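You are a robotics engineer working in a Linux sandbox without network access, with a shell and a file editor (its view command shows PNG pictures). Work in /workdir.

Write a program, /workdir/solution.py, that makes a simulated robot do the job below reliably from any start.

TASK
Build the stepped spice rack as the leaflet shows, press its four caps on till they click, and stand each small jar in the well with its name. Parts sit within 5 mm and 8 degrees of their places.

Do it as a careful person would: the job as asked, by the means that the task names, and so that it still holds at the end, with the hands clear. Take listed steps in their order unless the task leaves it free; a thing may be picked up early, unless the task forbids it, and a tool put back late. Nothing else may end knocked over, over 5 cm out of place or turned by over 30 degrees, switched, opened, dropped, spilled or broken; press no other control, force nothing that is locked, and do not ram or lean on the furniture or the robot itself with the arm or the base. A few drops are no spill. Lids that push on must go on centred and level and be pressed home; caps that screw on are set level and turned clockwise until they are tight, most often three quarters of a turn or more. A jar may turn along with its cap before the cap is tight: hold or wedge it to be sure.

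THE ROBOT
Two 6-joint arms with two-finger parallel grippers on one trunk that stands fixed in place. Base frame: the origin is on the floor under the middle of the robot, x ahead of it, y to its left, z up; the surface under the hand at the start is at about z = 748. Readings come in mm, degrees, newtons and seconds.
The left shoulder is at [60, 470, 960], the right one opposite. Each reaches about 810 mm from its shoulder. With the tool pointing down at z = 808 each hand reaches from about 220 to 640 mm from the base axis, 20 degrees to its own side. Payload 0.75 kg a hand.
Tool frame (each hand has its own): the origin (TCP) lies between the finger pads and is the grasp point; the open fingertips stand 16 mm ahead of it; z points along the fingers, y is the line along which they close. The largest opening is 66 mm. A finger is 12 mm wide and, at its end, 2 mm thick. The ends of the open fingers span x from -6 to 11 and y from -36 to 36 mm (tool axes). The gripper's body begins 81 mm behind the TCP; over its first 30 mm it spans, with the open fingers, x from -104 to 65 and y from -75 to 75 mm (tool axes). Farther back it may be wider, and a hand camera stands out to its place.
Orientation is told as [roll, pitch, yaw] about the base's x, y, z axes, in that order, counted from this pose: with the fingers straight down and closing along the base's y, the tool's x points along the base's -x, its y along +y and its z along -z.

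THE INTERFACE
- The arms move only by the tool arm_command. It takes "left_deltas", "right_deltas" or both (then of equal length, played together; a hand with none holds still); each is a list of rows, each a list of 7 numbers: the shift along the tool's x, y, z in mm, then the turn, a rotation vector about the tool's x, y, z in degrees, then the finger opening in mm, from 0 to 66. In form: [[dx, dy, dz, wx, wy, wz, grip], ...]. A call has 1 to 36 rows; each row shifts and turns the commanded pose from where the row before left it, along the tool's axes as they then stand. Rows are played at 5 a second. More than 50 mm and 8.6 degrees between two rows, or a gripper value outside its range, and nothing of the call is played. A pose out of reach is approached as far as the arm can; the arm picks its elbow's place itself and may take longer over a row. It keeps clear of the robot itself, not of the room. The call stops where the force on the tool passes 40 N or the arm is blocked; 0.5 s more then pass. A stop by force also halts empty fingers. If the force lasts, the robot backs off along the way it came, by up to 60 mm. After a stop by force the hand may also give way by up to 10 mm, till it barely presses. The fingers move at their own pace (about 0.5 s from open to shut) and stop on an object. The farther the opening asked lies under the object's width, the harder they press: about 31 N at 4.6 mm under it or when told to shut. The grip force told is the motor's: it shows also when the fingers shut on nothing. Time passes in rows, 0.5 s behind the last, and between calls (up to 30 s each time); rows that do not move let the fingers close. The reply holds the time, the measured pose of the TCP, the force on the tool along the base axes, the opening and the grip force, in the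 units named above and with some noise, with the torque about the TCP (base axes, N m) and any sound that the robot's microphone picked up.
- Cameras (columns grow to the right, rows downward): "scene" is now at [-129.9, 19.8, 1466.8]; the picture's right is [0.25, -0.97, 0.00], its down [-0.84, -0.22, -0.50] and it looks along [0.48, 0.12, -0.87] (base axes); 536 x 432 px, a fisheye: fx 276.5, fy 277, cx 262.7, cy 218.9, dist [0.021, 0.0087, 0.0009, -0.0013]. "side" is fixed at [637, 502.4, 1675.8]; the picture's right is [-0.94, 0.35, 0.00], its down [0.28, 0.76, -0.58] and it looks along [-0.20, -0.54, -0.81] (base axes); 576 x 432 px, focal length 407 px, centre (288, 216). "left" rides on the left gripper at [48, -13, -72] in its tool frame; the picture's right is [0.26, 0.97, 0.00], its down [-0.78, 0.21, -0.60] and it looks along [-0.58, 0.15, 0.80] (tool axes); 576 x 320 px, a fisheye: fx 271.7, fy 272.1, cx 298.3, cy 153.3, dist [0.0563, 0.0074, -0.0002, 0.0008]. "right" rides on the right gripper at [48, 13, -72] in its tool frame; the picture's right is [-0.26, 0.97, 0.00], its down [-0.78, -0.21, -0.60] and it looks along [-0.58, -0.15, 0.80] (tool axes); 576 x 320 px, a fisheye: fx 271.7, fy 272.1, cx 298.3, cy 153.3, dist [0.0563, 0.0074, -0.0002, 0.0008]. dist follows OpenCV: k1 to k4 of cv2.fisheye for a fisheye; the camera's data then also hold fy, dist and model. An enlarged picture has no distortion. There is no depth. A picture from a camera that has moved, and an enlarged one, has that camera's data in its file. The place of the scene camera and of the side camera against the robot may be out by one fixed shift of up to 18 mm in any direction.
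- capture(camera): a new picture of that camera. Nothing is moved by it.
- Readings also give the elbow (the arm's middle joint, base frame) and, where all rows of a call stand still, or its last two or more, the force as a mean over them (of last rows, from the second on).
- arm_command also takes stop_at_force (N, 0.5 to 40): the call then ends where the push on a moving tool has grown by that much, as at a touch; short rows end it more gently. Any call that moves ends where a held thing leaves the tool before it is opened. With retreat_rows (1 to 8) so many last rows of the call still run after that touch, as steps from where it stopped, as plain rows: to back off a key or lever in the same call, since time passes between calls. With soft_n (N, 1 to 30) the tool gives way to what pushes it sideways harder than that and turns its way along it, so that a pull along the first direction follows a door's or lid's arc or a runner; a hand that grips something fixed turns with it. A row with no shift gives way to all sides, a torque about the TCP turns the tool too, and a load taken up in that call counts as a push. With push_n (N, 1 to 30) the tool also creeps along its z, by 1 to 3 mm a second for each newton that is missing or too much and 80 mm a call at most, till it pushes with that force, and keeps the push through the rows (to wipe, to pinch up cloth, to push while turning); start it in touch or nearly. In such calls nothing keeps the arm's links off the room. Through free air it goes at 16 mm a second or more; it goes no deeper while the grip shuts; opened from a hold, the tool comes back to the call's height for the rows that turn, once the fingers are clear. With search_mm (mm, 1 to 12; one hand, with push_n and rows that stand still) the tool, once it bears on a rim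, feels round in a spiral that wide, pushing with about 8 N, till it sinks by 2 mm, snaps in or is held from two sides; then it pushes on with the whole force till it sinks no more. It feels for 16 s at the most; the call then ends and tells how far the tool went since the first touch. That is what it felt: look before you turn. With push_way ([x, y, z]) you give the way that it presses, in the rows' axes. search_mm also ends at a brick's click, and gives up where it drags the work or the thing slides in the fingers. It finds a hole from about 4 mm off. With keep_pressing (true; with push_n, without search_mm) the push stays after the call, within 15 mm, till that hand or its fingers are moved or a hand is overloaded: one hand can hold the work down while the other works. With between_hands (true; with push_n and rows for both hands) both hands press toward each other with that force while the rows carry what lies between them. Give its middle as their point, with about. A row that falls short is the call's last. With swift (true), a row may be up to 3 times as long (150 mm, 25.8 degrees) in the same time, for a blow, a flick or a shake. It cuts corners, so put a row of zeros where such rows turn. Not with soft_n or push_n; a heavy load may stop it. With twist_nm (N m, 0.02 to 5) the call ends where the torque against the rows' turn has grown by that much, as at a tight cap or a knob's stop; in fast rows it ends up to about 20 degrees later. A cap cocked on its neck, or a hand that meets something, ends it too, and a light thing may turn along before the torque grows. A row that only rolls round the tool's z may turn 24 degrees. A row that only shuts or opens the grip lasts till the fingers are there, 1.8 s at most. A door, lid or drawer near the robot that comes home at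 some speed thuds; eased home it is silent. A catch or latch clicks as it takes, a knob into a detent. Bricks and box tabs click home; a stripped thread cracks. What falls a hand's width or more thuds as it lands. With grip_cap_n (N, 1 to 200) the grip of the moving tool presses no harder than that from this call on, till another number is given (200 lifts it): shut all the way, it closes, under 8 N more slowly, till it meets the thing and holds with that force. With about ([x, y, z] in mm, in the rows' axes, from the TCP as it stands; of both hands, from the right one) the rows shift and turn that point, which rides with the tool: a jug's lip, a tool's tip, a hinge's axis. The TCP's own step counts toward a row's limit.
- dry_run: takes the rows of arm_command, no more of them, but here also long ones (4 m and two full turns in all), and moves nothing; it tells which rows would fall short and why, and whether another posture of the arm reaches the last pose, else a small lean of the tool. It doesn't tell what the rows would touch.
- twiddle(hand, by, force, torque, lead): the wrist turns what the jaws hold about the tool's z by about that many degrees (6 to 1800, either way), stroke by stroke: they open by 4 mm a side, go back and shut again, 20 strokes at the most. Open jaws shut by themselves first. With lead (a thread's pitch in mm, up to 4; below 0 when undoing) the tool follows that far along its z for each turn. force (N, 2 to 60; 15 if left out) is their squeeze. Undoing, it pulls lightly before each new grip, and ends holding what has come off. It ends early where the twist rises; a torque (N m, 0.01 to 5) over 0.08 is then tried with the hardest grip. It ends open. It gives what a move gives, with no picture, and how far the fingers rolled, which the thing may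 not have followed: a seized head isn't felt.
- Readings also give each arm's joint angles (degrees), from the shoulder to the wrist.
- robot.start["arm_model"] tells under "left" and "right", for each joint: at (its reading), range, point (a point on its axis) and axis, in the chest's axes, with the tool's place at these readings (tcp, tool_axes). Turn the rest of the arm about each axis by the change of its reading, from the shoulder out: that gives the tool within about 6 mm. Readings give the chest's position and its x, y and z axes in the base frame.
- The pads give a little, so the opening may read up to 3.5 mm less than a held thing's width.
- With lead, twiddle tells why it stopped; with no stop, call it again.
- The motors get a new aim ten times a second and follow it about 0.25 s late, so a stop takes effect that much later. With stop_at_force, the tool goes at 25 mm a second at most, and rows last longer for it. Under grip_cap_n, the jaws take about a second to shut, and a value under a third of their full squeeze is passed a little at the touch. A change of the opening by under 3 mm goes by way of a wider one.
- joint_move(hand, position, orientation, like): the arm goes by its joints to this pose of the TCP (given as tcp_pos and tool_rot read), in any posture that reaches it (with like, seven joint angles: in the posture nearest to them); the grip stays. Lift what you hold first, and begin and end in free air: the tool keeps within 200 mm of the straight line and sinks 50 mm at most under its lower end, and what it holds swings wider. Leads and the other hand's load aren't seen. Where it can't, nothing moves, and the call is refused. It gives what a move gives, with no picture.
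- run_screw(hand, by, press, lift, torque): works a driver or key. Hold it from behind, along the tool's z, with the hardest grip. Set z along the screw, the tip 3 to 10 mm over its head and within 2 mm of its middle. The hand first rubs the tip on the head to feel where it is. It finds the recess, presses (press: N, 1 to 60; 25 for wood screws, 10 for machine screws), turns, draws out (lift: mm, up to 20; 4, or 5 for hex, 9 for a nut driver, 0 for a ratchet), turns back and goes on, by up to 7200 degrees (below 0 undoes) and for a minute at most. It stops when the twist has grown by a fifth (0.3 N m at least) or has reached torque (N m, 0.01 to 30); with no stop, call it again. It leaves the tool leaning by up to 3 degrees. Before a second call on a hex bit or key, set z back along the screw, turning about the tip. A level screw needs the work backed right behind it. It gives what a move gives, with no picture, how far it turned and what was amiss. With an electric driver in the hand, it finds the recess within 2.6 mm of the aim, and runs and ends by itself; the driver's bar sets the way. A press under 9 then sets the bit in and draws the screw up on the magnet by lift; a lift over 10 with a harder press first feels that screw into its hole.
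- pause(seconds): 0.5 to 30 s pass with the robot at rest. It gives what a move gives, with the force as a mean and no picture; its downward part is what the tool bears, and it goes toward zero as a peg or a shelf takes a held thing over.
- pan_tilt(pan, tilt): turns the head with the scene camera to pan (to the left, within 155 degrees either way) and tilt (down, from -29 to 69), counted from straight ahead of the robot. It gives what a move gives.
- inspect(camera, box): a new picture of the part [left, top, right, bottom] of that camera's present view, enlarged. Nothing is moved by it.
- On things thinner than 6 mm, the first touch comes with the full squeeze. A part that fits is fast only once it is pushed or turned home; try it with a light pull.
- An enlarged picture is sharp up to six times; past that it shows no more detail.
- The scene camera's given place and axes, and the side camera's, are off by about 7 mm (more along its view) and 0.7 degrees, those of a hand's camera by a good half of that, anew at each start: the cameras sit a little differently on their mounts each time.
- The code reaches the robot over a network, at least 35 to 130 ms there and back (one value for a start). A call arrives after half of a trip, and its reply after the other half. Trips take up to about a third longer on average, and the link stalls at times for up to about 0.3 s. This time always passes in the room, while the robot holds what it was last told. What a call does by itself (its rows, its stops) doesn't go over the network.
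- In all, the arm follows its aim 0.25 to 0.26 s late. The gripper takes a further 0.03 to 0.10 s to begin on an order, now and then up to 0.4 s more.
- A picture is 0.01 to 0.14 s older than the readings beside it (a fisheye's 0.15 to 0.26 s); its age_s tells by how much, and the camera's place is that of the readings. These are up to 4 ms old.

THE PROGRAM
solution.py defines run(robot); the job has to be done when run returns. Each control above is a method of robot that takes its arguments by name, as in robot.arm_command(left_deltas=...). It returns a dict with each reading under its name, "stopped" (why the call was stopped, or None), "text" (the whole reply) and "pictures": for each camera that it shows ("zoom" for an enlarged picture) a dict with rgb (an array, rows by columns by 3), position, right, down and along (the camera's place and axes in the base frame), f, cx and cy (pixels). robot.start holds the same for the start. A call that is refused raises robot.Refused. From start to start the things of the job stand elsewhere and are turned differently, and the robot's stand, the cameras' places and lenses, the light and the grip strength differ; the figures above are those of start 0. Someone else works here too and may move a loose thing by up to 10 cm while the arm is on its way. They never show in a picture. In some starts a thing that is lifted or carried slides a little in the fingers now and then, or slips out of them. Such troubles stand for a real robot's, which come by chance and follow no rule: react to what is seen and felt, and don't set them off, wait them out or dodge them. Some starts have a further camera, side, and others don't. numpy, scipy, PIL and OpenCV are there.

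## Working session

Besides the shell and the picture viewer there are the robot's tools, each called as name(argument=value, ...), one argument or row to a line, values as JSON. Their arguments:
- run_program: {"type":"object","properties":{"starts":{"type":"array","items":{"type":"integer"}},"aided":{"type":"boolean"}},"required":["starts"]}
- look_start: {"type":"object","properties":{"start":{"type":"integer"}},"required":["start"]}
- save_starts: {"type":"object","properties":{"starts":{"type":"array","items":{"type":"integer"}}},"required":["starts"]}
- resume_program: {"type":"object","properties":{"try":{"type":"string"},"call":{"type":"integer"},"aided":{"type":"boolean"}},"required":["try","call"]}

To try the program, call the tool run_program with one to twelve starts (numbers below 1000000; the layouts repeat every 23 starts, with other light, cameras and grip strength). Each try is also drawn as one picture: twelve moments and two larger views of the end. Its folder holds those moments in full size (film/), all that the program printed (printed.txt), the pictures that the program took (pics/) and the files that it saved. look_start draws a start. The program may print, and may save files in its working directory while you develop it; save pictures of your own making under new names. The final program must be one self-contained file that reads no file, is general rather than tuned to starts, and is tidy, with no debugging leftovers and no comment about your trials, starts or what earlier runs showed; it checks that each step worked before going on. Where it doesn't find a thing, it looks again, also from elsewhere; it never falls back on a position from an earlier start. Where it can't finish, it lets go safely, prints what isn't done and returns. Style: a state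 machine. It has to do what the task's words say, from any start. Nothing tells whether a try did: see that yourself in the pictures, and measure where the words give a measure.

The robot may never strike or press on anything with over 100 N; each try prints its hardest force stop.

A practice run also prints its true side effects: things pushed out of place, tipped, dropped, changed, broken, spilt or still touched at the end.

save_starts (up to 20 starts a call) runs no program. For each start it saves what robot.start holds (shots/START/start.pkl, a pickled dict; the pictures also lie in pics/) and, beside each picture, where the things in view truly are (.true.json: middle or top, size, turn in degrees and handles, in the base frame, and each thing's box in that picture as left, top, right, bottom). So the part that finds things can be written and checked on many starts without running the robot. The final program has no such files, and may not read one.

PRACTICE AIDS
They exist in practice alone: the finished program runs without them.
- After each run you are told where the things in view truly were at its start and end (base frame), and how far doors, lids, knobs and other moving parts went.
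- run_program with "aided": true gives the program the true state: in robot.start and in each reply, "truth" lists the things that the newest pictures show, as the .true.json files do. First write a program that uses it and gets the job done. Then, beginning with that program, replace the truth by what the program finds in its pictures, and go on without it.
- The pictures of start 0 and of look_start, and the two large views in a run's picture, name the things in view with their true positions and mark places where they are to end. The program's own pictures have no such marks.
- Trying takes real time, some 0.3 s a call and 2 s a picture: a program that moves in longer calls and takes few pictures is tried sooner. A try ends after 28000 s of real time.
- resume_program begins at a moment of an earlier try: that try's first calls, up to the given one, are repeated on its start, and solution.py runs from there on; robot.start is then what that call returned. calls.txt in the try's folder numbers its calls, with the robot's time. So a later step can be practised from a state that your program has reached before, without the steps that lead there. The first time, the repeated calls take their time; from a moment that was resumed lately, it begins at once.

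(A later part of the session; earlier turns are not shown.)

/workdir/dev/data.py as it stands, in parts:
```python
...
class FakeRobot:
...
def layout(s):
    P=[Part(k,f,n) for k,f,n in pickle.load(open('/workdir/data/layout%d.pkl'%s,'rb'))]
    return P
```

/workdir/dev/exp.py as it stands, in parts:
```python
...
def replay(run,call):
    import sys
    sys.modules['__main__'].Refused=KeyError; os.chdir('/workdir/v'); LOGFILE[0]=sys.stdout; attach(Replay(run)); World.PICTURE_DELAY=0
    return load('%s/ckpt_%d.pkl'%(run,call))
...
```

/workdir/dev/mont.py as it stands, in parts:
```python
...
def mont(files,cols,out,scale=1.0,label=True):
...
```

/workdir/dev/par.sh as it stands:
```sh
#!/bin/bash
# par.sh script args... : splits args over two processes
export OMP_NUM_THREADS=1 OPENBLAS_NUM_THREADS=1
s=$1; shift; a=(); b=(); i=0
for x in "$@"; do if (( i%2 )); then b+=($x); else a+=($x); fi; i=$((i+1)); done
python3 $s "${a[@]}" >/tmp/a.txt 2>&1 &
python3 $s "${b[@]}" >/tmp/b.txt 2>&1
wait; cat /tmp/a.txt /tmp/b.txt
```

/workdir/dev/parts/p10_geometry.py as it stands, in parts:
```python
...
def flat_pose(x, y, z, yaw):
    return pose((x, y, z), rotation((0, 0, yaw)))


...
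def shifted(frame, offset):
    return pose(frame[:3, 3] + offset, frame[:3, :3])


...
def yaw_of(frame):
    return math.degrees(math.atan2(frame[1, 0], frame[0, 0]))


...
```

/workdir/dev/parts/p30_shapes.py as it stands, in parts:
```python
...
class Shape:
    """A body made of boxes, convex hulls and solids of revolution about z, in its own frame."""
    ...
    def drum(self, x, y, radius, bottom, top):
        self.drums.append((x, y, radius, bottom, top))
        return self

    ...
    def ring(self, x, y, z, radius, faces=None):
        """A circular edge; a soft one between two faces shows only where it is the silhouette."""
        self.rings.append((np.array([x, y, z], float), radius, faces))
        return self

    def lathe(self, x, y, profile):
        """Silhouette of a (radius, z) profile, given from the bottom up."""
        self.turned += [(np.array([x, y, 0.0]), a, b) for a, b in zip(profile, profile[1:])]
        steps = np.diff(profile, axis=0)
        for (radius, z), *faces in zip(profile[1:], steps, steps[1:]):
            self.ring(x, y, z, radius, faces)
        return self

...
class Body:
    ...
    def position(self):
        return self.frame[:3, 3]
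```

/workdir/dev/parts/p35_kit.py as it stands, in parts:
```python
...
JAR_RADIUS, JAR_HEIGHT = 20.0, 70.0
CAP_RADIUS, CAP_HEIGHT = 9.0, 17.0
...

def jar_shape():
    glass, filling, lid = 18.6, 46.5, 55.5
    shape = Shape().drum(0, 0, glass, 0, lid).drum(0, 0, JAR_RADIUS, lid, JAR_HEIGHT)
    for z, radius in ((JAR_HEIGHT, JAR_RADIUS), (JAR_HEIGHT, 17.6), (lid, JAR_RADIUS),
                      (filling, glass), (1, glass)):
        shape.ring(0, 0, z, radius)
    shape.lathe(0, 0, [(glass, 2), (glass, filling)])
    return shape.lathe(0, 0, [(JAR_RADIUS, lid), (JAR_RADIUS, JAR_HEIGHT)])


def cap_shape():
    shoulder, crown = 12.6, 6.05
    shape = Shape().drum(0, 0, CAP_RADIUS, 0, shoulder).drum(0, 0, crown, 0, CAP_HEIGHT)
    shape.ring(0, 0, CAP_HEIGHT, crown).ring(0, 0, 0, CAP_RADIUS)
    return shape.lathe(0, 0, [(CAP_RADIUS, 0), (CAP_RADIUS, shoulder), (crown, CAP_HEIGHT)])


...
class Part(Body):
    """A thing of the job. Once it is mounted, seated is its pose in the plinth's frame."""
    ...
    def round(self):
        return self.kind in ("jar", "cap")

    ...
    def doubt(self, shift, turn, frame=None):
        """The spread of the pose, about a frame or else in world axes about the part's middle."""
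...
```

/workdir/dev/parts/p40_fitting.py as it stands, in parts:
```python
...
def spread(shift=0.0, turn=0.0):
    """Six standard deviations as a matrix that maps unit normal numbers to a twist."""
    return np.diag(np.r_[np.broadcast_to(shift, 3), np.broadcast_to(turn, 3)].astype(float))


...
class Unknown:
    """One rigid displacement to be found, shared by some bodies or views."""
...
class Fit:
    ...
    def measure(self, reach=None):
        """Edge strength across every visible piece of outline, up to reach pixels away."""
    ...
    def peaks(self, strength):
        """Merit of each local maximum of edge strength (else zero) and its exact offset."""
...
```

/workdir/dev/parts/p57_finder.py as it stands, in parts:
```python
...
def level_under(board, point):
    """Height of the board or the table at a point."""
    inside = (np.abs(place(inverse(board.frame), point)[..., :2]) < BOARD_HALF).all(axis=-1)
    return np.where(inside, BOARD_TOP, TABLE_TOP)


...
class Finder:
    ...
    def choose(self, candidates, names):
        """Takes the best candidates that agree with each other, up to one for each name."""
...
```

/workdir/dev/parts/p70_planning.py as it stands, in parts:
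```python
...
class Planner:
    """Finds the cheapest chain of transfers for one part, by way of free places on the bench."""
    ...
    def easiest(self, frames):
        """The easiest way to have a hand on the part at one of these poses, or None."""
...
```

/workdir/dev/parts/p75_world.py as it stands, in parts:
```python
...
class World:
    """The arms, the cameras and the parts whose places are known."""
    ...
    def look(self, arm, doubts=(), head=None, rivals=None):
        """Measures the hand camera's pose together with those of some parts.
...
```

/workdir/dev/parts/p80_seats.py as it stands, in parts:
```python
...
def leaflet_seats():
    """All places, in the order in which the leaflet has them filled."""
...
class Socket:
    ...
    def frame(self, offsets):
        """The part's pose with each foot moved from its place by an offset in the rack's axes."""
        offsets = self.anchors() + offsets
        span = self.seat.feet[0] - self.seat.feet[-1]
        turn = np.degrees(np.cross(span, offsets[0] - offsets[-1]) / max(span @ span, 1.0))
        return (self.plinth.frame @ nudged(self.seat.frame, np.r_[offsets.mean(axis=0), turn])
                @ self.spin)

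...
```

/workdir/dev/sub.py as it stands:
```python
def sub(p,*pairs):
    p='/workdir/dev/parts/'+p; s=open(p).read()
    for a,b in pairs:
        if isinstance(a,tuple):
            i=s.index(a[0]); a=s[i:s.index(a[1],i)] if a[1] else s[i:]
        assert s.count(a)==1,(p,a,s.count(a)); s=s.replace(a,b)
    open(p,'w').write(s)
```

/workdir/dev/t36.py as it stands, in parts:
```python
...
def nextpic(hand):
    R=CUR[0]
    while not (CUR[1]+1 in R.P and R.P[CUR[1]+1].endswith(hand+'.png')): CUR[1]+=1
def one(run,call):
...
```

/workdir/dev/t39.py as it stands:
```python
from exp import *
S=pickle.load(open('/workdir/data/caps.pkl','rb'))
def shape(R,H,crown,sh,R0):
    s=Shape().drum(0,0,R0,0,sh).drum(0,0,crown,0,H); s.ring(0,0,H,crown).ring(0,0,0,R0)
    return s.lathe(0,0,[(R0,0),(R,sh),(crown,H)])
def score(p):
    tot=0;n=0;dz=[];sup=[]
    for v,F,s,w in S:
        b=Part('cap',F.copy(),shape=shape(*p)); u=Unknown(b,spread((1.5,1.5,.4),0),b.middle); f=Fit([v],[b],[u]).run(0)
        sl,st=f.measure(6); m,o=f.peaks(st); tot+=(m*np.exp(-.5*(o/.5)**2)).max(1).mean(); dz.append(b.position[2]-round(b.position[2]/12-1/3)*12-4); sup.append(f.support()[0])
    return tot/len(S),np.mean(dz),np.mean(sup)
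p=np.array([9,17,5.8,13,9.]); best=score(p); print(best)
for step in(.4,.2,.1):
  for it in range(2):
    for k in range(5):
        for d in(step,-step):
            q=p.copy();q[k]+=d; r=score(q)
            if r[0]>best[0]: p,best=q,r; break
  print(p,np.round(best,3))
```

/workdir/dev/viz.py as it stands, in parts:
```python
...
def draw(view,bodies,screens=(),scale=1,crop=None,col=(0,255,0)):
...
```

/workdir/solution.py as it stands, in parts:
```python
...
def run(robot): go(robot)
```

View /workdir/v/a.png

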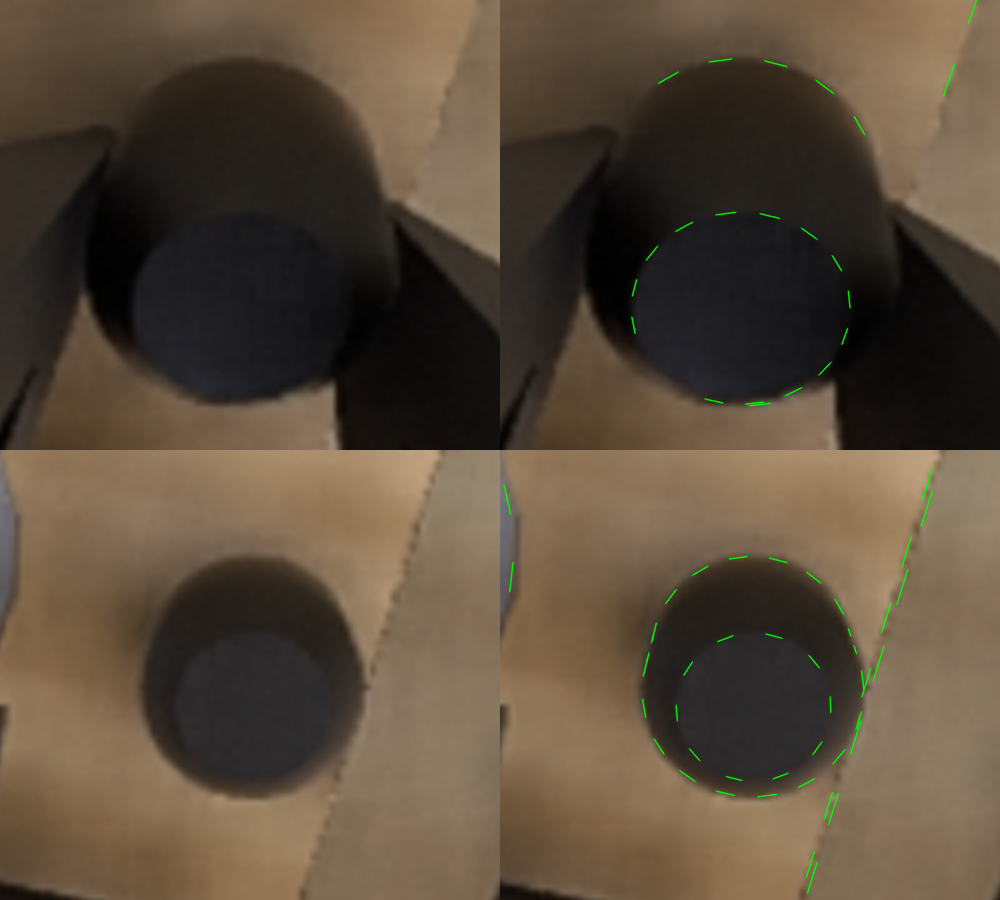

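```bash
cd /workdir/dev; export OMP_NUM_THREADS=1; (timeout 500 python3 t39.py > /tmp/t39.txt 2>&1 &) ; cat t20.py data.py; cat t38.py; python3 t36.py 4,134 0,195 22,149 2>&1 | grep -v rival | cut -c1-200; sleep 45; cat /tmp/t39.txt
```

```text
from data import *
import sys,time
def near(p,TP):
    c=[q for q in TP if q.kind==p.kind]
    if not c: return ''
    q=min(c,key=lambda q:length(p.middle-q.t['centre']))
    d=p.middle-q.t['centre']
    if length(d)>25: return 'X'
    bad=p.name!=p.kind and p.name.split()[0] not in q.name
    return '%.0f'%length(d)+('NAME' if bad else '')+('TILT' if p.kind=='jar' and abs(lean_of(p.frame)-q.t['tilt'])>20 else '')+(' y%.0f t%.0f/%d '%(wrap(yaw_of(p.frame)-yaw_of(q.frame)),lean_of(p.frame),q.t['tilt'])+str(getattr(p,'note','')) if p.kind=='shelf' else '')
for s in map(int,sys.argv[1:]):
    wide,V=fixed(s); good=V[0].frame@inverse(V[0].told); TP=true_parts(s)
    for v in V: v.frame=v.told
    t0=time.time(); board=find_board(V); C=V[0].frame@inverse(V[0].told)
    D=good@inverse(C); out=[]
    for q in TP: q.t['centre']=place(inverse(D),q.t['centre'])
    F=Finder(V,[board])
    for kind,names in STOCK.items():
        keep=F.find(kind,names)
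        out.append(kind+('' if len(keep)==len(names) else ' MISSING%d'%(len(names)-len(keep)))+' '+' '.join('%.0f:%s'%(100*p.merit,near(p,TP)) for p in keep)+' |'+' '.join('%.0f:%s'%(100*m,near(p,TP)) for m,p in F.rest[:1]))
    print(s,'%.0fs'%(time.time()-t0),'; '.join(out),flush=True)
    im=mosaic(V,(0,0,760),(0,-1,0),(1,0,0),(-700,700),(200,900),1.0)
    for p in F.known:
        pts,h=p.shape.outline(place(inverse(p.frame),F.plan.eye),1000,3); pts=pts[~p.shape.blocks(place(inverse(p.frame),F.plan.eye),pts,-.25)]
        sp=F.plan.spots(place(p.frame,pts))[0]*1.5+F.plan.low
        for x,y in sp: cv2.circle(im,(int(round(700-y)),int(round(900-x))),0,(0,255,0),-1)
        x,y=F.plan.spots(p.middle[None])[0][0]*1.5+F.plan.low
        cv2.putText(im,p.name,(int(715-y),int(900-x)),0,.45,(0,255,255),1)
    cv2.imwrite('/workdir/v/f%d.jpg'%s,im)
from viz import *
import json,glob
def tiles(s):
    wide,V,arms=pickle.load(open('/workdir/data/tiles%d.pkl'%s,'rb'))
    for v in V+[wide]: v.tone=cv2.GaussianBlur(v.rgb.astype(np.float32)+24.0,(0,0),0.7)
    return wide,V
def true(s):
    T={}
    for f in sorted(glob.glob(f'/workdir/shots/{s%23}/pics/*.true.json')):
        for t in json.load(open(f))['things']: T[(t['name'],tuple(t['centre']))]=t
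    return list(T.values())
KINDS=('plinth','side','shelf','rail','jar')
def true_parts(s):
    P=[]
    for t in true(s):
        n=t['name'];x,y,z=t['centre']
        k=[k for k in KINDS if k in n][0]
        p=Part(k,flat_pose(x,y,z-35 if k=='jar' else 760,t['yaw']+90),n); p.t=t; P.append(p)
    return P
def fixed(s):
    import os
    wide,V=tiles(s); f='/workdir/data/corr%d.npy'%s
    if not os.path.exists(f):
        P=[p for p in true_parts(s) if not p.t['tilt']]
        U=Unknown(V,spread(12,.7)); F=Fit(V,P,[U]).run(3000)
        Us=[Unknown(p,p.scatter((.5,.5,0),(0,0,.4))) for p in P]; F=Fit(V,P,[Unknown(V,spread(2,.2))]+Us).run(0)
        print(s,F.support(),twist_between(V[0].told,V[0].frame))
        np.save(f,V[0].frame@inverse(V[0].told))
    C=np.load(f)
    for v in V+[wide]: v.frame=C@v.told
    return wide,V
def mosaic(V,origin,ex,ey,rx,ry,res):
    xs=np.arange(rx[0],rx[1],res);ys=np.arange(ry[1],ry[0],-res)
    P=np.array(origin)+xs[None,:,None]*np.array(ex)+ys[:,None,None]*np.array(ey)
    im=np.zeros(P.shape[:2]+(3,),np.uint8); best=np.zeros(im.shape[:2])
    for v in V:
        px=v.project(P); m=np.minimum(px,v.width-1-px).min(-1); k=m>best
        im[k]=v.sample(v.rgb,px)[k]; best[k]=m[k]
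    return im[:,:,::-1].copy()
class FakeRobot:
    Refused=KeyError
    def __init__(s): s.start=pickle.load(open('/workdir/shots/0/start.pkl','rb'))
def layout(s):
    P=[Part(k,f,n) for k,f,n in pickle.load(open('/workdir/data/layout%d.pkl'%s,'rb'))]
    return P
from exp import *
S=pickle.load(open('/workdir/data/caps.pkl','rb')); ims=[]
for v,F,s,w in S:
    e=place(inverse(F),v.position); el=math.degrees(math.atan2(e[2]-9,math.hypot(*e[:2])))
    if w==1 and len(ims)<6 and el<42:
        im=draw(v,[Part('cap',F)],scale=8); c=(v.project(place(F,(0,0,9)))*8).astype(int); im=im[c[1]-330:c[1]+330,c[0]-260:c[0]+260].copy()
        im=(255*(im/255.)**.6).astype(np.uint8); cv2.putText(im,'%d el %.0f'%(s,el),(5,20),0,.6,(0,0,255)); ims.append(im)
mont(ims[:3],3,'/workdir/v/a.jpg',.9)
STEP left cap of the light shelf cost 5.4 [('left', 440.0, 233.0)] grasp [ 4.  0. 22.] tilt 0
   look 37 sup 0.81 83 | cap 0.82 31 w0.71 (-0.5 -0.7 -0.3 0 0 0) | cam (-0.3 -0.1 1.2 -0.2 0.1 -0.1)
   look 38 sup 0.88 69 | cap 0.88 35 w0.82 (-0.1 0.2 0 0 0 0) | cam (-0.2 0.3 -0.3 -0.1 0 0)
   look 39 sup 0.94 113 | cap 0.95 19 w0.85 (0.7 1.0 0.4 -0.1 -0.4 0) | plinth 0.92 71 w0.87 (-0.4 -0.2 0 0 0 -0.1) | side 0.80 8 w0.76 (0.1 0.1 0 0.1 0 -0.1) | cam (0.1 -0.4 0.1 0.3 -0.1 0.1)
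   miss [[ 0.57  2.23 36.75]] moved in tool [-0.1   1.12 -0.7 ]
   look 40 sup 0.98 83 | cap 0.95 19 w0.86 (-0.1 -0.1 0.1 0.1 0.1 0) | plinth 0.98 45 w0.97 (-0.2 -0.4 0 0 0 -0.2) | side 1.00 7 w1.00 (0 -0.1 0 -0.1 0 0) | cam (0 -0.2 0.1 0.1 0 0)
   miss [[ 0.46 -0.25  0.86]] moved in tool [ 0.03  1.11 -0.75]
   look 41 sup 0.87 167 | cap 0.83 25 w0.72 (0.2 0.6 -0.5 0.2 -0.3 0) | plinth 0.87 109 w0.82 (0.5 0.4 0 0 0 0.2) | side 0.76 25 w0.67 (-0.4 -0.6 0 -0.2 0 0.1) | cam (-0.3 0.1 -0.3 -0.1 0 0)
   stays [[ 0.74  0.94 -0.47]]
STEP left cap of the light shelf cost 5.5 [('left', 490.0, 88.0)] grasp [ 2.  0. 23.] tilt 10
   look 55 sup 0.88 142 | cap 0.95 21 w0.91 (-0.4 0.1 0.2 0 0 0) | cam (0 -0.8 0 0.3 0 -0.1)
   look 56 sup 0.90 119 | cap 1.00 26 w1.00 (-0.1 -0.1 0.5 0 0 0) | cam (-0.4 0.2 -0.4 0.1 -0.1 0)
   look 57 sup 0.83 210 | cap 1.00 19 w1.00 (1.1 0 0.1 -0.1 0 0) | plinth 0.87 115 w0.74 (0.7 0.8 0 0 0 0.3) | side 0.64 9 w0.58 (-0.1 -0.1 0 -0.1 0 0) | cam (0.1 0.7 -0.2 -0.6 -0.2 0)
   miss [[ 3.6   0.59 36.29]] moved in tool [-0.74  0.83 -0.04]
   look 58 sup 0.86 166 | cap 0.90 19 w0.78 (0 0.1 0 -0.1 0 0) | plinth 0.96 85 w0.94 (0.1 0.3 0 0 0 0.1) | side 1.00 8 w1.00 (-0.1 0.1 0 -0.1 0 0) | cam (0.7 -0.6 0.6 0.2 0.2 0.1)
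   miss [[1.03 0.41 2.8 ]] moved in tool [-0.76  0.87 -0.09]
   look 59 sup 0.83 224 | cap 0.90 27 w0.81 (1.9 -0.9 -0.4 -0.2 -0.2 0) | plinth 0.86 126 w0.70 (-0.6 -0.1 0 0 0 -0.2) | side 1.00 9 w1.00 (0.1 -0.1 0 0.1 0 0) | cam (-1.0 0.6 -1.2 -0.1 -0.3 -0.1)
   stays [[ 1.74 -0.71 -0.44]]
STEP left cap of the light shelf cost 5.4 [('left', 491.0, 165.0)] grasp [ 2.  0. 23.] tilt 10
   look 41 sup 0.82 158 | cap 0.93 28 w0.86 (0 -1.6 -1.1 0 0 0) | cam (1.1 -0.1 -0.2 0.1 0.3 0.1)
   look 42 sup 0.89 99 | cap 0.94 32 w0.89 (0 -0.3 -0.1 0 0 0) | cam (0.1 0 0 0.1 0.1 0)
   look 43 sup 0.96 130 | cap 0.94 16 w0.83 (0.2 -1.4 -0.5 0.1 0 0) | plinth 0.97 91 w0.95 (0.4 0.3 0 0 0 0.2) | side 0.92 12 w0.89 (0 0.1 0 0 0 0) | cam (-0.1 -0.2 0.2 -0.2 0 -0.1)
   miss [[ 0.55  0.53 34.72]] moved in tool [-0.17 -1.54  0.18]
   look 44 sup 0.97 104 | cap 1.00 17 w1.00 (-0.6 0 0.2 -0.2 -0.9 0) | plinth 0.96 67 w0.89 (0.1 -0.2 0 0 0 0.1) | side 1.00 7 w1.00 (0.1 0.1 0 0.1 0 -0.1) | cam (0 0 0.1 0.1 0.2 0)
   miss [[0.74 0.51 0.55]] moved in tool [-0.22 -1.66 -0.1 ]
   look 45 sup 0.94 201 | cap 0.87 26 w0.76 (0.7 0.3 -0.5 -0.1 -0.1 0) | plinth 0.95 140 w0.91 (-0.1 0 0 0 0 -0.1) | side 0.88 43 w0.84 (-0.5 0.2 0 0.3 0 0) | cam (0 0.1 -0.2 0 -0.2 0)
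   stays [[ 1.22  0.26 -0.49]]
(np.float64(0.5298792223062425), np.float64(-0.8198365504978347), np.float64(0.0))
[ 9.  16.6  6.2 12.2  9. ] [ 0.66 -0.73  0.  ]
[ 9.  16.8  6.  12.2  8.8] [ 0.7  -0.51  0.  ]
[ 9.  16.8  6.1 12.2  8.8] [ 0.7  -0.58  0.  ]
```

```bash
cd /workdir/dev; export OMP_NUM_THREADS=1; python3 - <<'E'
from sub import sub
sub('p35_kit.py',("shoulder, crown = 12.6, 6.05","shoulder, crown, foot = 12.3, 6.05, 8.8"),(".ring(0, 0, 0, CAP_RADIUS)",".ring(0, 0, 0, foot)"),("[(CAP_RADIUS, 0), (CAP_RADIUS, shoulder)","[(foot, 0), (CAP_RADIUS, shoulder)"))
E
grep -n -A1 '^\[choose' ../runs/024_start22/log.txt | grep -B1 jar | cut -c1-110 | grep -v '^--' | paste - - | cut -c1-170
cat > t40.py <<'E'
from t36 import *
LOGFILE[0]=None
F=[]
def sh(self,fit): F.append((fit.views[0],[Part(b.kind,b.frame.copy()) for b in fit.bodies],fit.views[0].frame.copy()))
World.shown=sh
import io,contextlib
with contextlib.redirect_stdout(io.StringIO()): B=one('024_start22',int(sys.argv[1]))
ims=[]
for v,bodies,fr in F[1:4]:
    v.frame=fr; crop=(170,60,430,320)
    ims+= [draw(v,bodies,scale=2,crop=crop)]
ims+=[draw(v,[],scale=2,crop=crop) for v,_,_ in F[1:4]]
mont(ims,3,'/workdir/v/a.png')
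E
python3 t40.py 300
```

```text
252:[choose call 300 t 652 cpu 268 real 1585]	253-STEP rose jar cost 5.5 [('right', 553.0, -82.0)] grasp [-1.  0. 73.] tilt 30
269:[choose call 316 t 694 cpu 272 real 1662]	270-STEP sumac jar cost 6.7 [('right', 554.0, -32.0)] grasp [-3.  0. 73.] tilt 40
287:[choose call 332 t 725 cpu 278 real 1739]	288-STEP curry jar cost 13.1 [('right', 347.0, 11.0), ('left', 555.0, 17.0)] grasp [ 1.  0. 73.] tilt 30
297:[choose call 346 t 749 cpu 281 real 1783]	298-STEP curry jar cost 5.8 [('left', 555.0, 17.0)] grasp [-1.  0. 73.] tilt 30
338:[choose call 387 t 835 cpu 300 real 1997]	339-STEP curry jar cost 5.6 [('left', 555.0, 20.0)] grasp [-1.  0. 73.] tilt 30
357:[choose call 403 t 860 cpu 305 real 2055]	358-STEP poppy jar cost 12.0 [('right', 347.0, 11.0), ('left', 555.0, 69.0)] grasp [ 3.  0. 73.] tilt 30
368:[choose call 417 t 888 cpu 308 real 2109]	369-STEP poppy jar cost 5.4 [('left', 555.0, 69.0)] grasp [-1.  0. 73.] tilt 30
386:[choose call 434 t 929 cpu 315 real 2186]	387-STEP poppy jar cost 5.4 [('left', 553.0, 69.0)] grasp [-1.  0. 73.] tilt 30
403:[choose call 449 t 953 cpu 321 real 2253]	404-STEP cinnamon jar cost 11.9 [('right', 347.0, 11.0), ('left', 554.0, 120.0)] grasp [ 3.  0. 73.] tilt 20
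413:[choose call 463 t 981 cpu 324 real 2305]	414-STEP cinnamon jar cost 5.2 [('left', 554.0, 120.0)] grasp [ 1.  0. 73.] tilt 20
431:[choose call 479 t 1018 cpu 330 real 2390]	432-STEP pepper jar cost 6.2 [('right', 490.0, -84.0)] grasp [-3.  0. 73.] tilt 40
449:[choose call 497 t 1056 cpu 337 real 2470]	450-STEP turmeric jar cost 5.4 [('right', 490.0, -31.0)] grasp [-1.  0. 73.] tilt 30
467:[choose call 513 t 1086 cpu 345 real 2537]	468-STEP dill jar cost 7.2 [('right', 490.0, 19.0)] grasp [-3.  0. 73.] tilt 40
484:[choose call 529 t 1118 cpu 354 real 2608]	485-STEP paprika jar cost 10.6 [('right', 491.0, 70.0)] grasp [-5.  0. 72.] tilt 50
516:[choose call 557 t 1178 cpu 370 real 2768]	517-STEP salt jar cost 5.2 [('left', 491.0, 118.0)] grasp [ 1.  0. 73.] tilt 20
```

View /workdir/v/a.png

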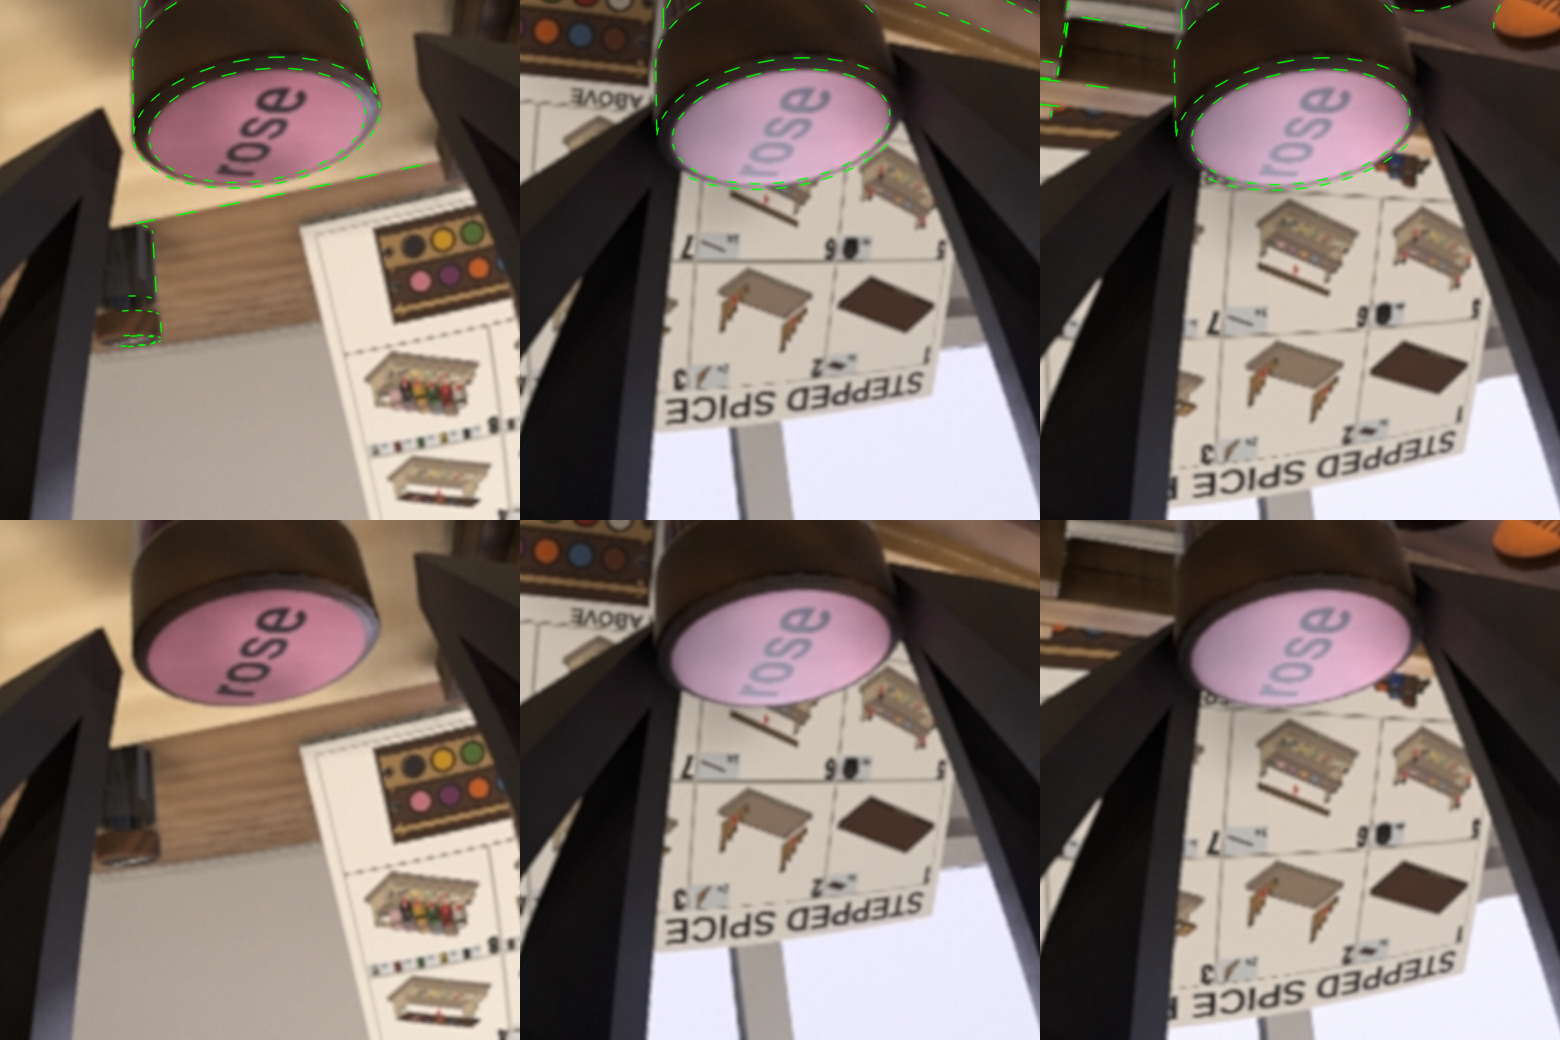

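```bash
cd /workdir/dev; export OMP_NUM_THREADS=1; cat > t41.py <<'E'
from t36 import *
import io,contextlib
S=[]
def sh(self,fit): pass
World.shown=sh
for call in (300,316,332,346,387,403,417,449,463,479,497,513,529,557):
    with contextlib.redirect_stdout(io.StringIO()):
        B,name=replay('024_start22',call); W=B.world; B.choose(); arm,part=B.arm,B.part; part.frame=B.transfer.start
        z=float(level_under(W.one('board'),part.position)); part.frame=flat_pose(*part.position[:2],z,0)
        for w in (0,1):
            nextpic(arm.hand); arm.width=56
            f=W.look(arm,[part.doubt((3,3,0),0)])
            if f: S.append((f.views[0],part.frame.copy(),w))
def shape(R,zs,rt,rl,zl,rg,zf,z0):
    s=Shape().drum(0,0,rg,0,zl).drum(0,0,R,zl,zs).drum(0,0,rt,zl,70)
    for z,r in((70,rt),(70,rl),(zl,R),(zf,rg),(z0,rg)): s.ring(0,0,z,r)
    return s.lathe(0,0,[(rg,2),(rg,zf)]).lathe(0,0,[(R,zl),(R,zs),(rt,70)])
def score(p):
    tot=0;dz=[]
    for v,F,w in S:
        b=Part('jar',F.copy(),shape=shape(*p)); u=Unknown(b,spread((1.5,1.5,.4),0),b.middle); f=Fit([v],[b],[u]).run(0)
        sl,st=f.measure(6); m,o=f.peaks(st); tot+=(m*np.exp(-.5*(o/.5)**2)).max(1).mean(); dz.append(b.position[2]-F[2,3])
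    return tot/len(S),np.mean(dz)
p=np.array([20,69,19.3,17.6,55.5,18.6,46.5,1.]); best=score(p); print(len(S),best)
for step in(.6,.3,.15):
  for it in range(2):
    for k in range(8):
        for d in(step,-step):
            q=p.copy();q[k]+=d
            if q[1]>69.9: continue
            r=score(q)
            if r[0]>best[0]: p,best=q,r; break
  print(p,np.round(best,3),flush=True)
ims=[draw(v,[Part('jar',F,shape=shape(*p))],scale=2,crop=(160,0,440,200)) for v,F,w in S[:12]]
mont(ims,3,'/workdir/v/a.jpg')
E
timeout 550 python3 t41.py
```

```text
28 (np.float64(0.45287267033003936), np.float64(0.3948518173988142))
[20.  69.  18.7 17.6 55.5 18.6 45.9  2.2] [0.47 0.46]
[20.  69.  19.  17.6 55.5 18.3 45.9  2.8] [0.5  0.54]
[20.   69.   19.   17.45 55.65 18.3  45.9   3.1 ] [0.5  0.65]
```

View /workdir/v/a.jpg

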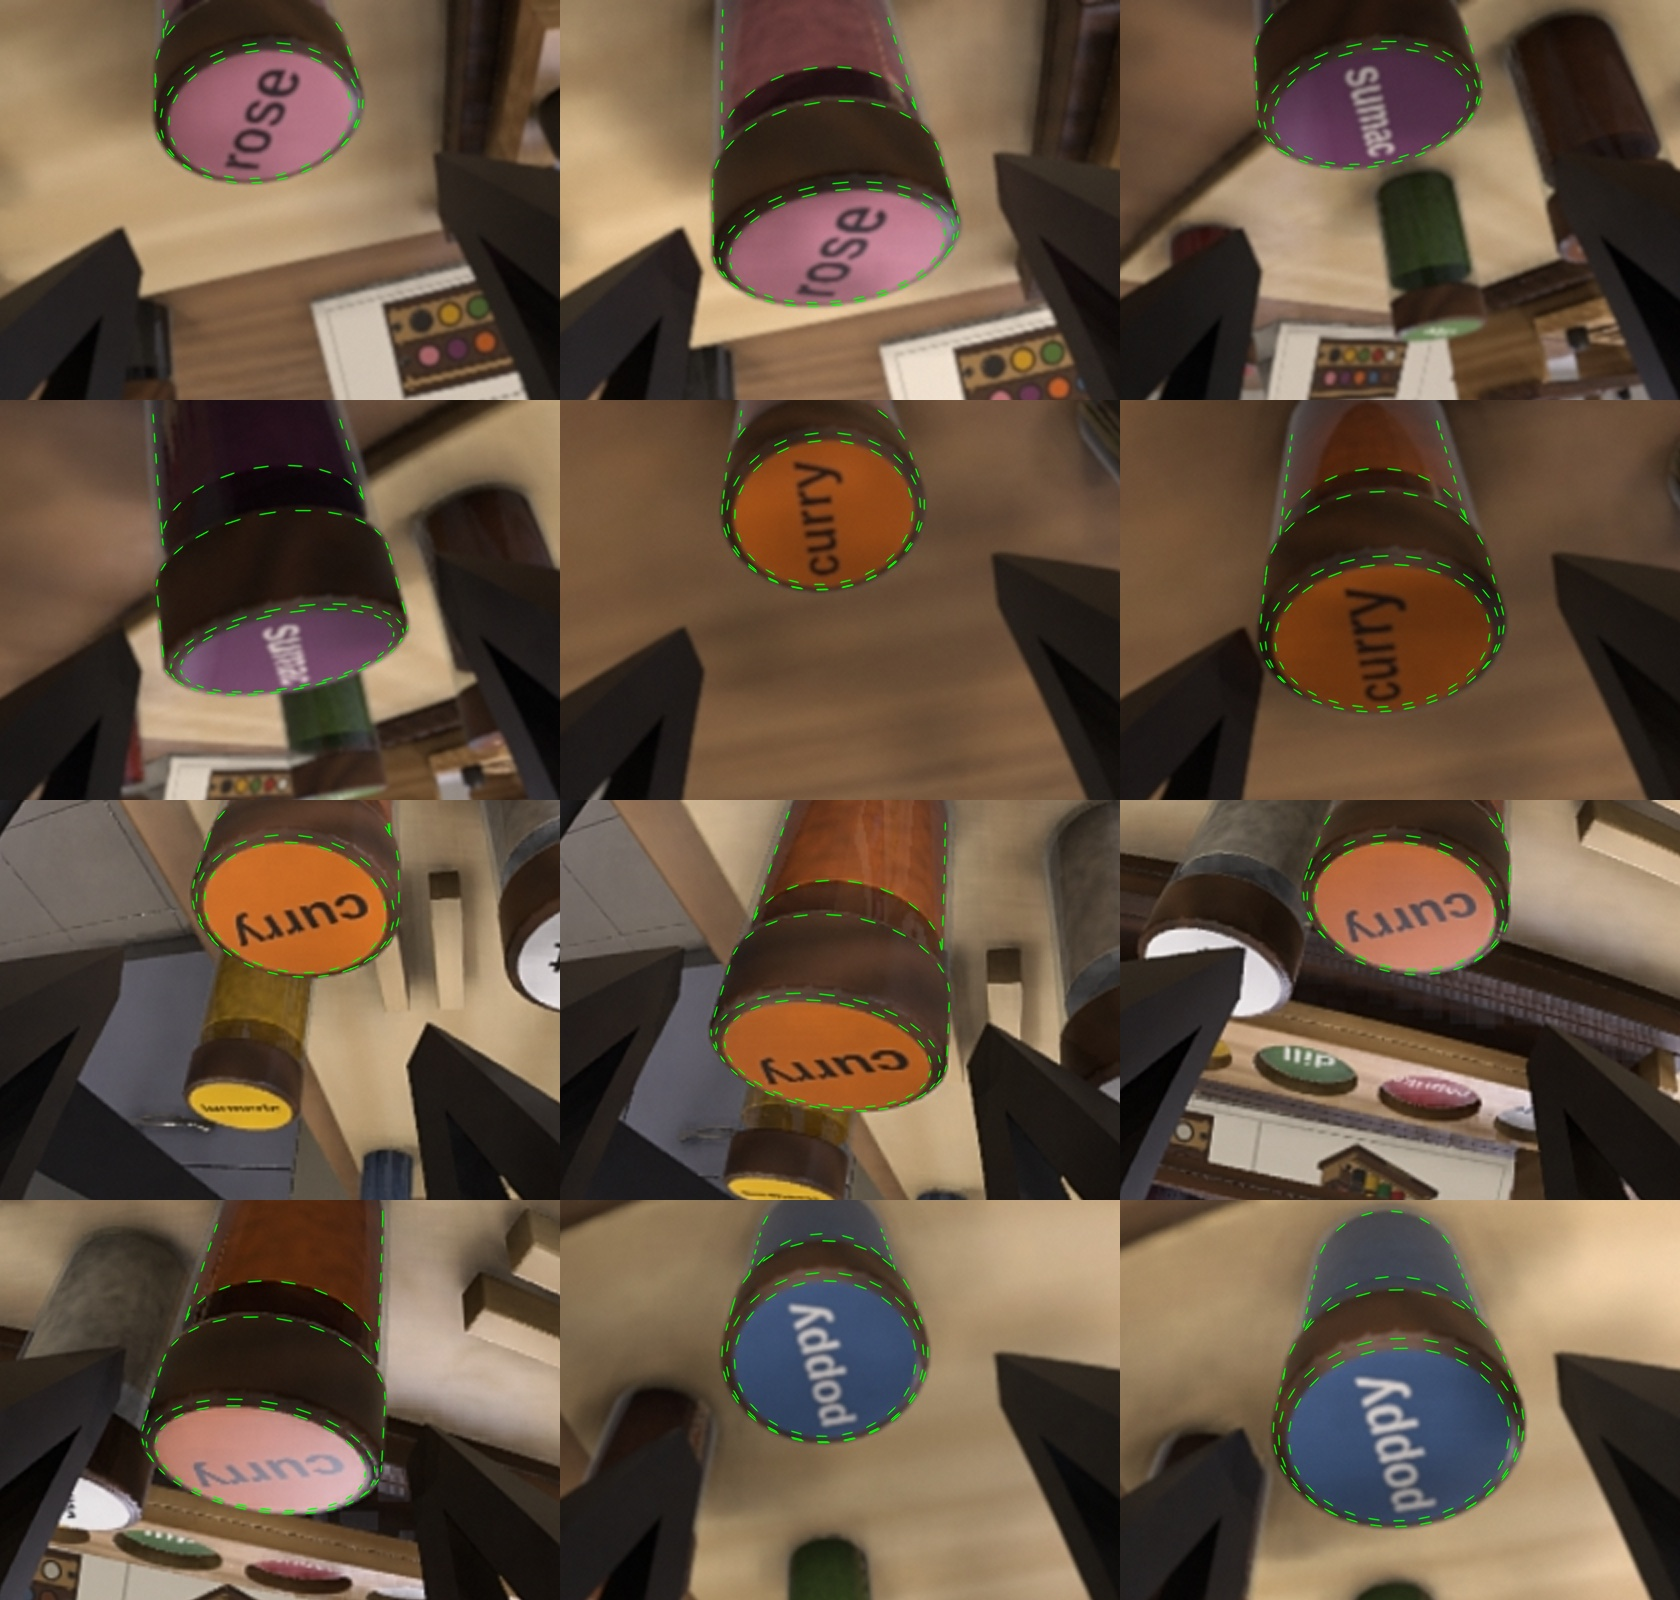

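```bash
cd /workdir/dev; export OMP_NUM_THREADS=1; python3 - <<'E'
from sub import sub
sub('p35_kit.py',(("def jar_shape():","def cap_shape"),'''def jar_shape():
    spice, filling, lid, top = 18.3, 46.5, 56.2, 70.6
    shape = Shape().drum(0, 0, 19.0, 0, top).drum(0, 0, JAR_RADIUS, lid, top - 1.0)
    shape.drums[0] = (0, 0, spice, 0, top)
    for z, radius in ((top, 19.0), (top, 17.5), (lid, JAR_RADIUS), (filling, spice), (3.0, spice)):
        shape.ring(0, 0, z, radius)
    shape.lathe(0, 0, [(spice, 3.0), (spice, filling)])
    return shape.lathe(0, 0, [(JAR_RADIUS, lid), (JAR_RADIUS, top - 1.0), (19.0, top)])


'''),("shape = Shape().drum(0, 0, 19.0, 0, top)","shape = Shape().drum(0, 0, spice, 0, top)"),("    shape.drums[0] = (0, 0, spice, 0, top)\n",""))
E
cat > t42.py <<'E'
from data import *
import sys,time
R=FakeRobot(); W=World(R); arms=W.arms
for arg in sys.argv[1:]:
    s=int(arg); res=[]
    for d in ((0,0),(-20,0),(-30,0),(-40,0),(-35,20),(-35,-20),(-20,35),(-20,-35)):
        P=[p for p in layout(s) if p.kind in('board','plinth','leaflet')]+[W.stand]; pl=[p for p in P if p.kind=='plinth'][0]; out=[]
        x0=pl.position.copy(); pl.frame=shifted(pl.frame,(*d,0))
        for seat in leaflet_seats():
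            p=Part(seat.kind,pl.frame@seat.frame); t=Planner(arms,p,P).easiest([p.frame]); P.append(p); out.append(min(t.cost,20) if t else 30)
        res.append('%3.0f/%-2.0f'%(sum(out),max(out)))
    print('%2d (%d,%4d,%4d)'%(s,*x0[:2],yaw_of(pl.frame)),' '.join(res),flush=True)
E
bash par.sh t42.py 0 2 3 4 9 11 12 13 14 15 16 19
```

```text
 0 (550, -60,   0)  14/4    9/2    8/2    7/1    8/2    6/1   11/3    8/1 
 3 (553, -26,  -1)  16/5   11/3    9/2    8/2   10/3    8/2   13/4    9/2 
 9 (551,  -6,   1)  21/7   13/4   11/3    9/3    9/2    9/2   10/3   11/3 
12 (618,  96,-174) 198/30 170/30 149/30 140/30 142/30 151/30 169/30 173/30
14 (591,  95,   0)  47/30  18/6   14/4   12/3   12/3   14/4   17/5   22/9 
16 (600,  40,   0)  75/30  49/30  28/13  18/7   18/7   46/30  44/30  72/30
 2 (550,  40,   0)  14/5   10/3    8/2    7/2    7/1    8/2    8/2   12/4 
 4 (500,  90,   0)   5/1    4/1    4/1    3/0    4/1    3/0    4/1    4/1 
11 (544,  90,   0)  10/2    7/1    6/1    5/1    6/1    6/1    7/2    8/2 
13 (500, -10,   0)   7/2    5/1    5/1    4/1    4/1    4/1    5/1    5/1 
15 (490,  99, 175)  40/30  11/4    9/3    8/2    8/2    9/4    9/2   13/4 
19 (606,  76,  -2)  58/30  49/30  44/30  21/10  23/10  45/30  47/30  55/30
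```

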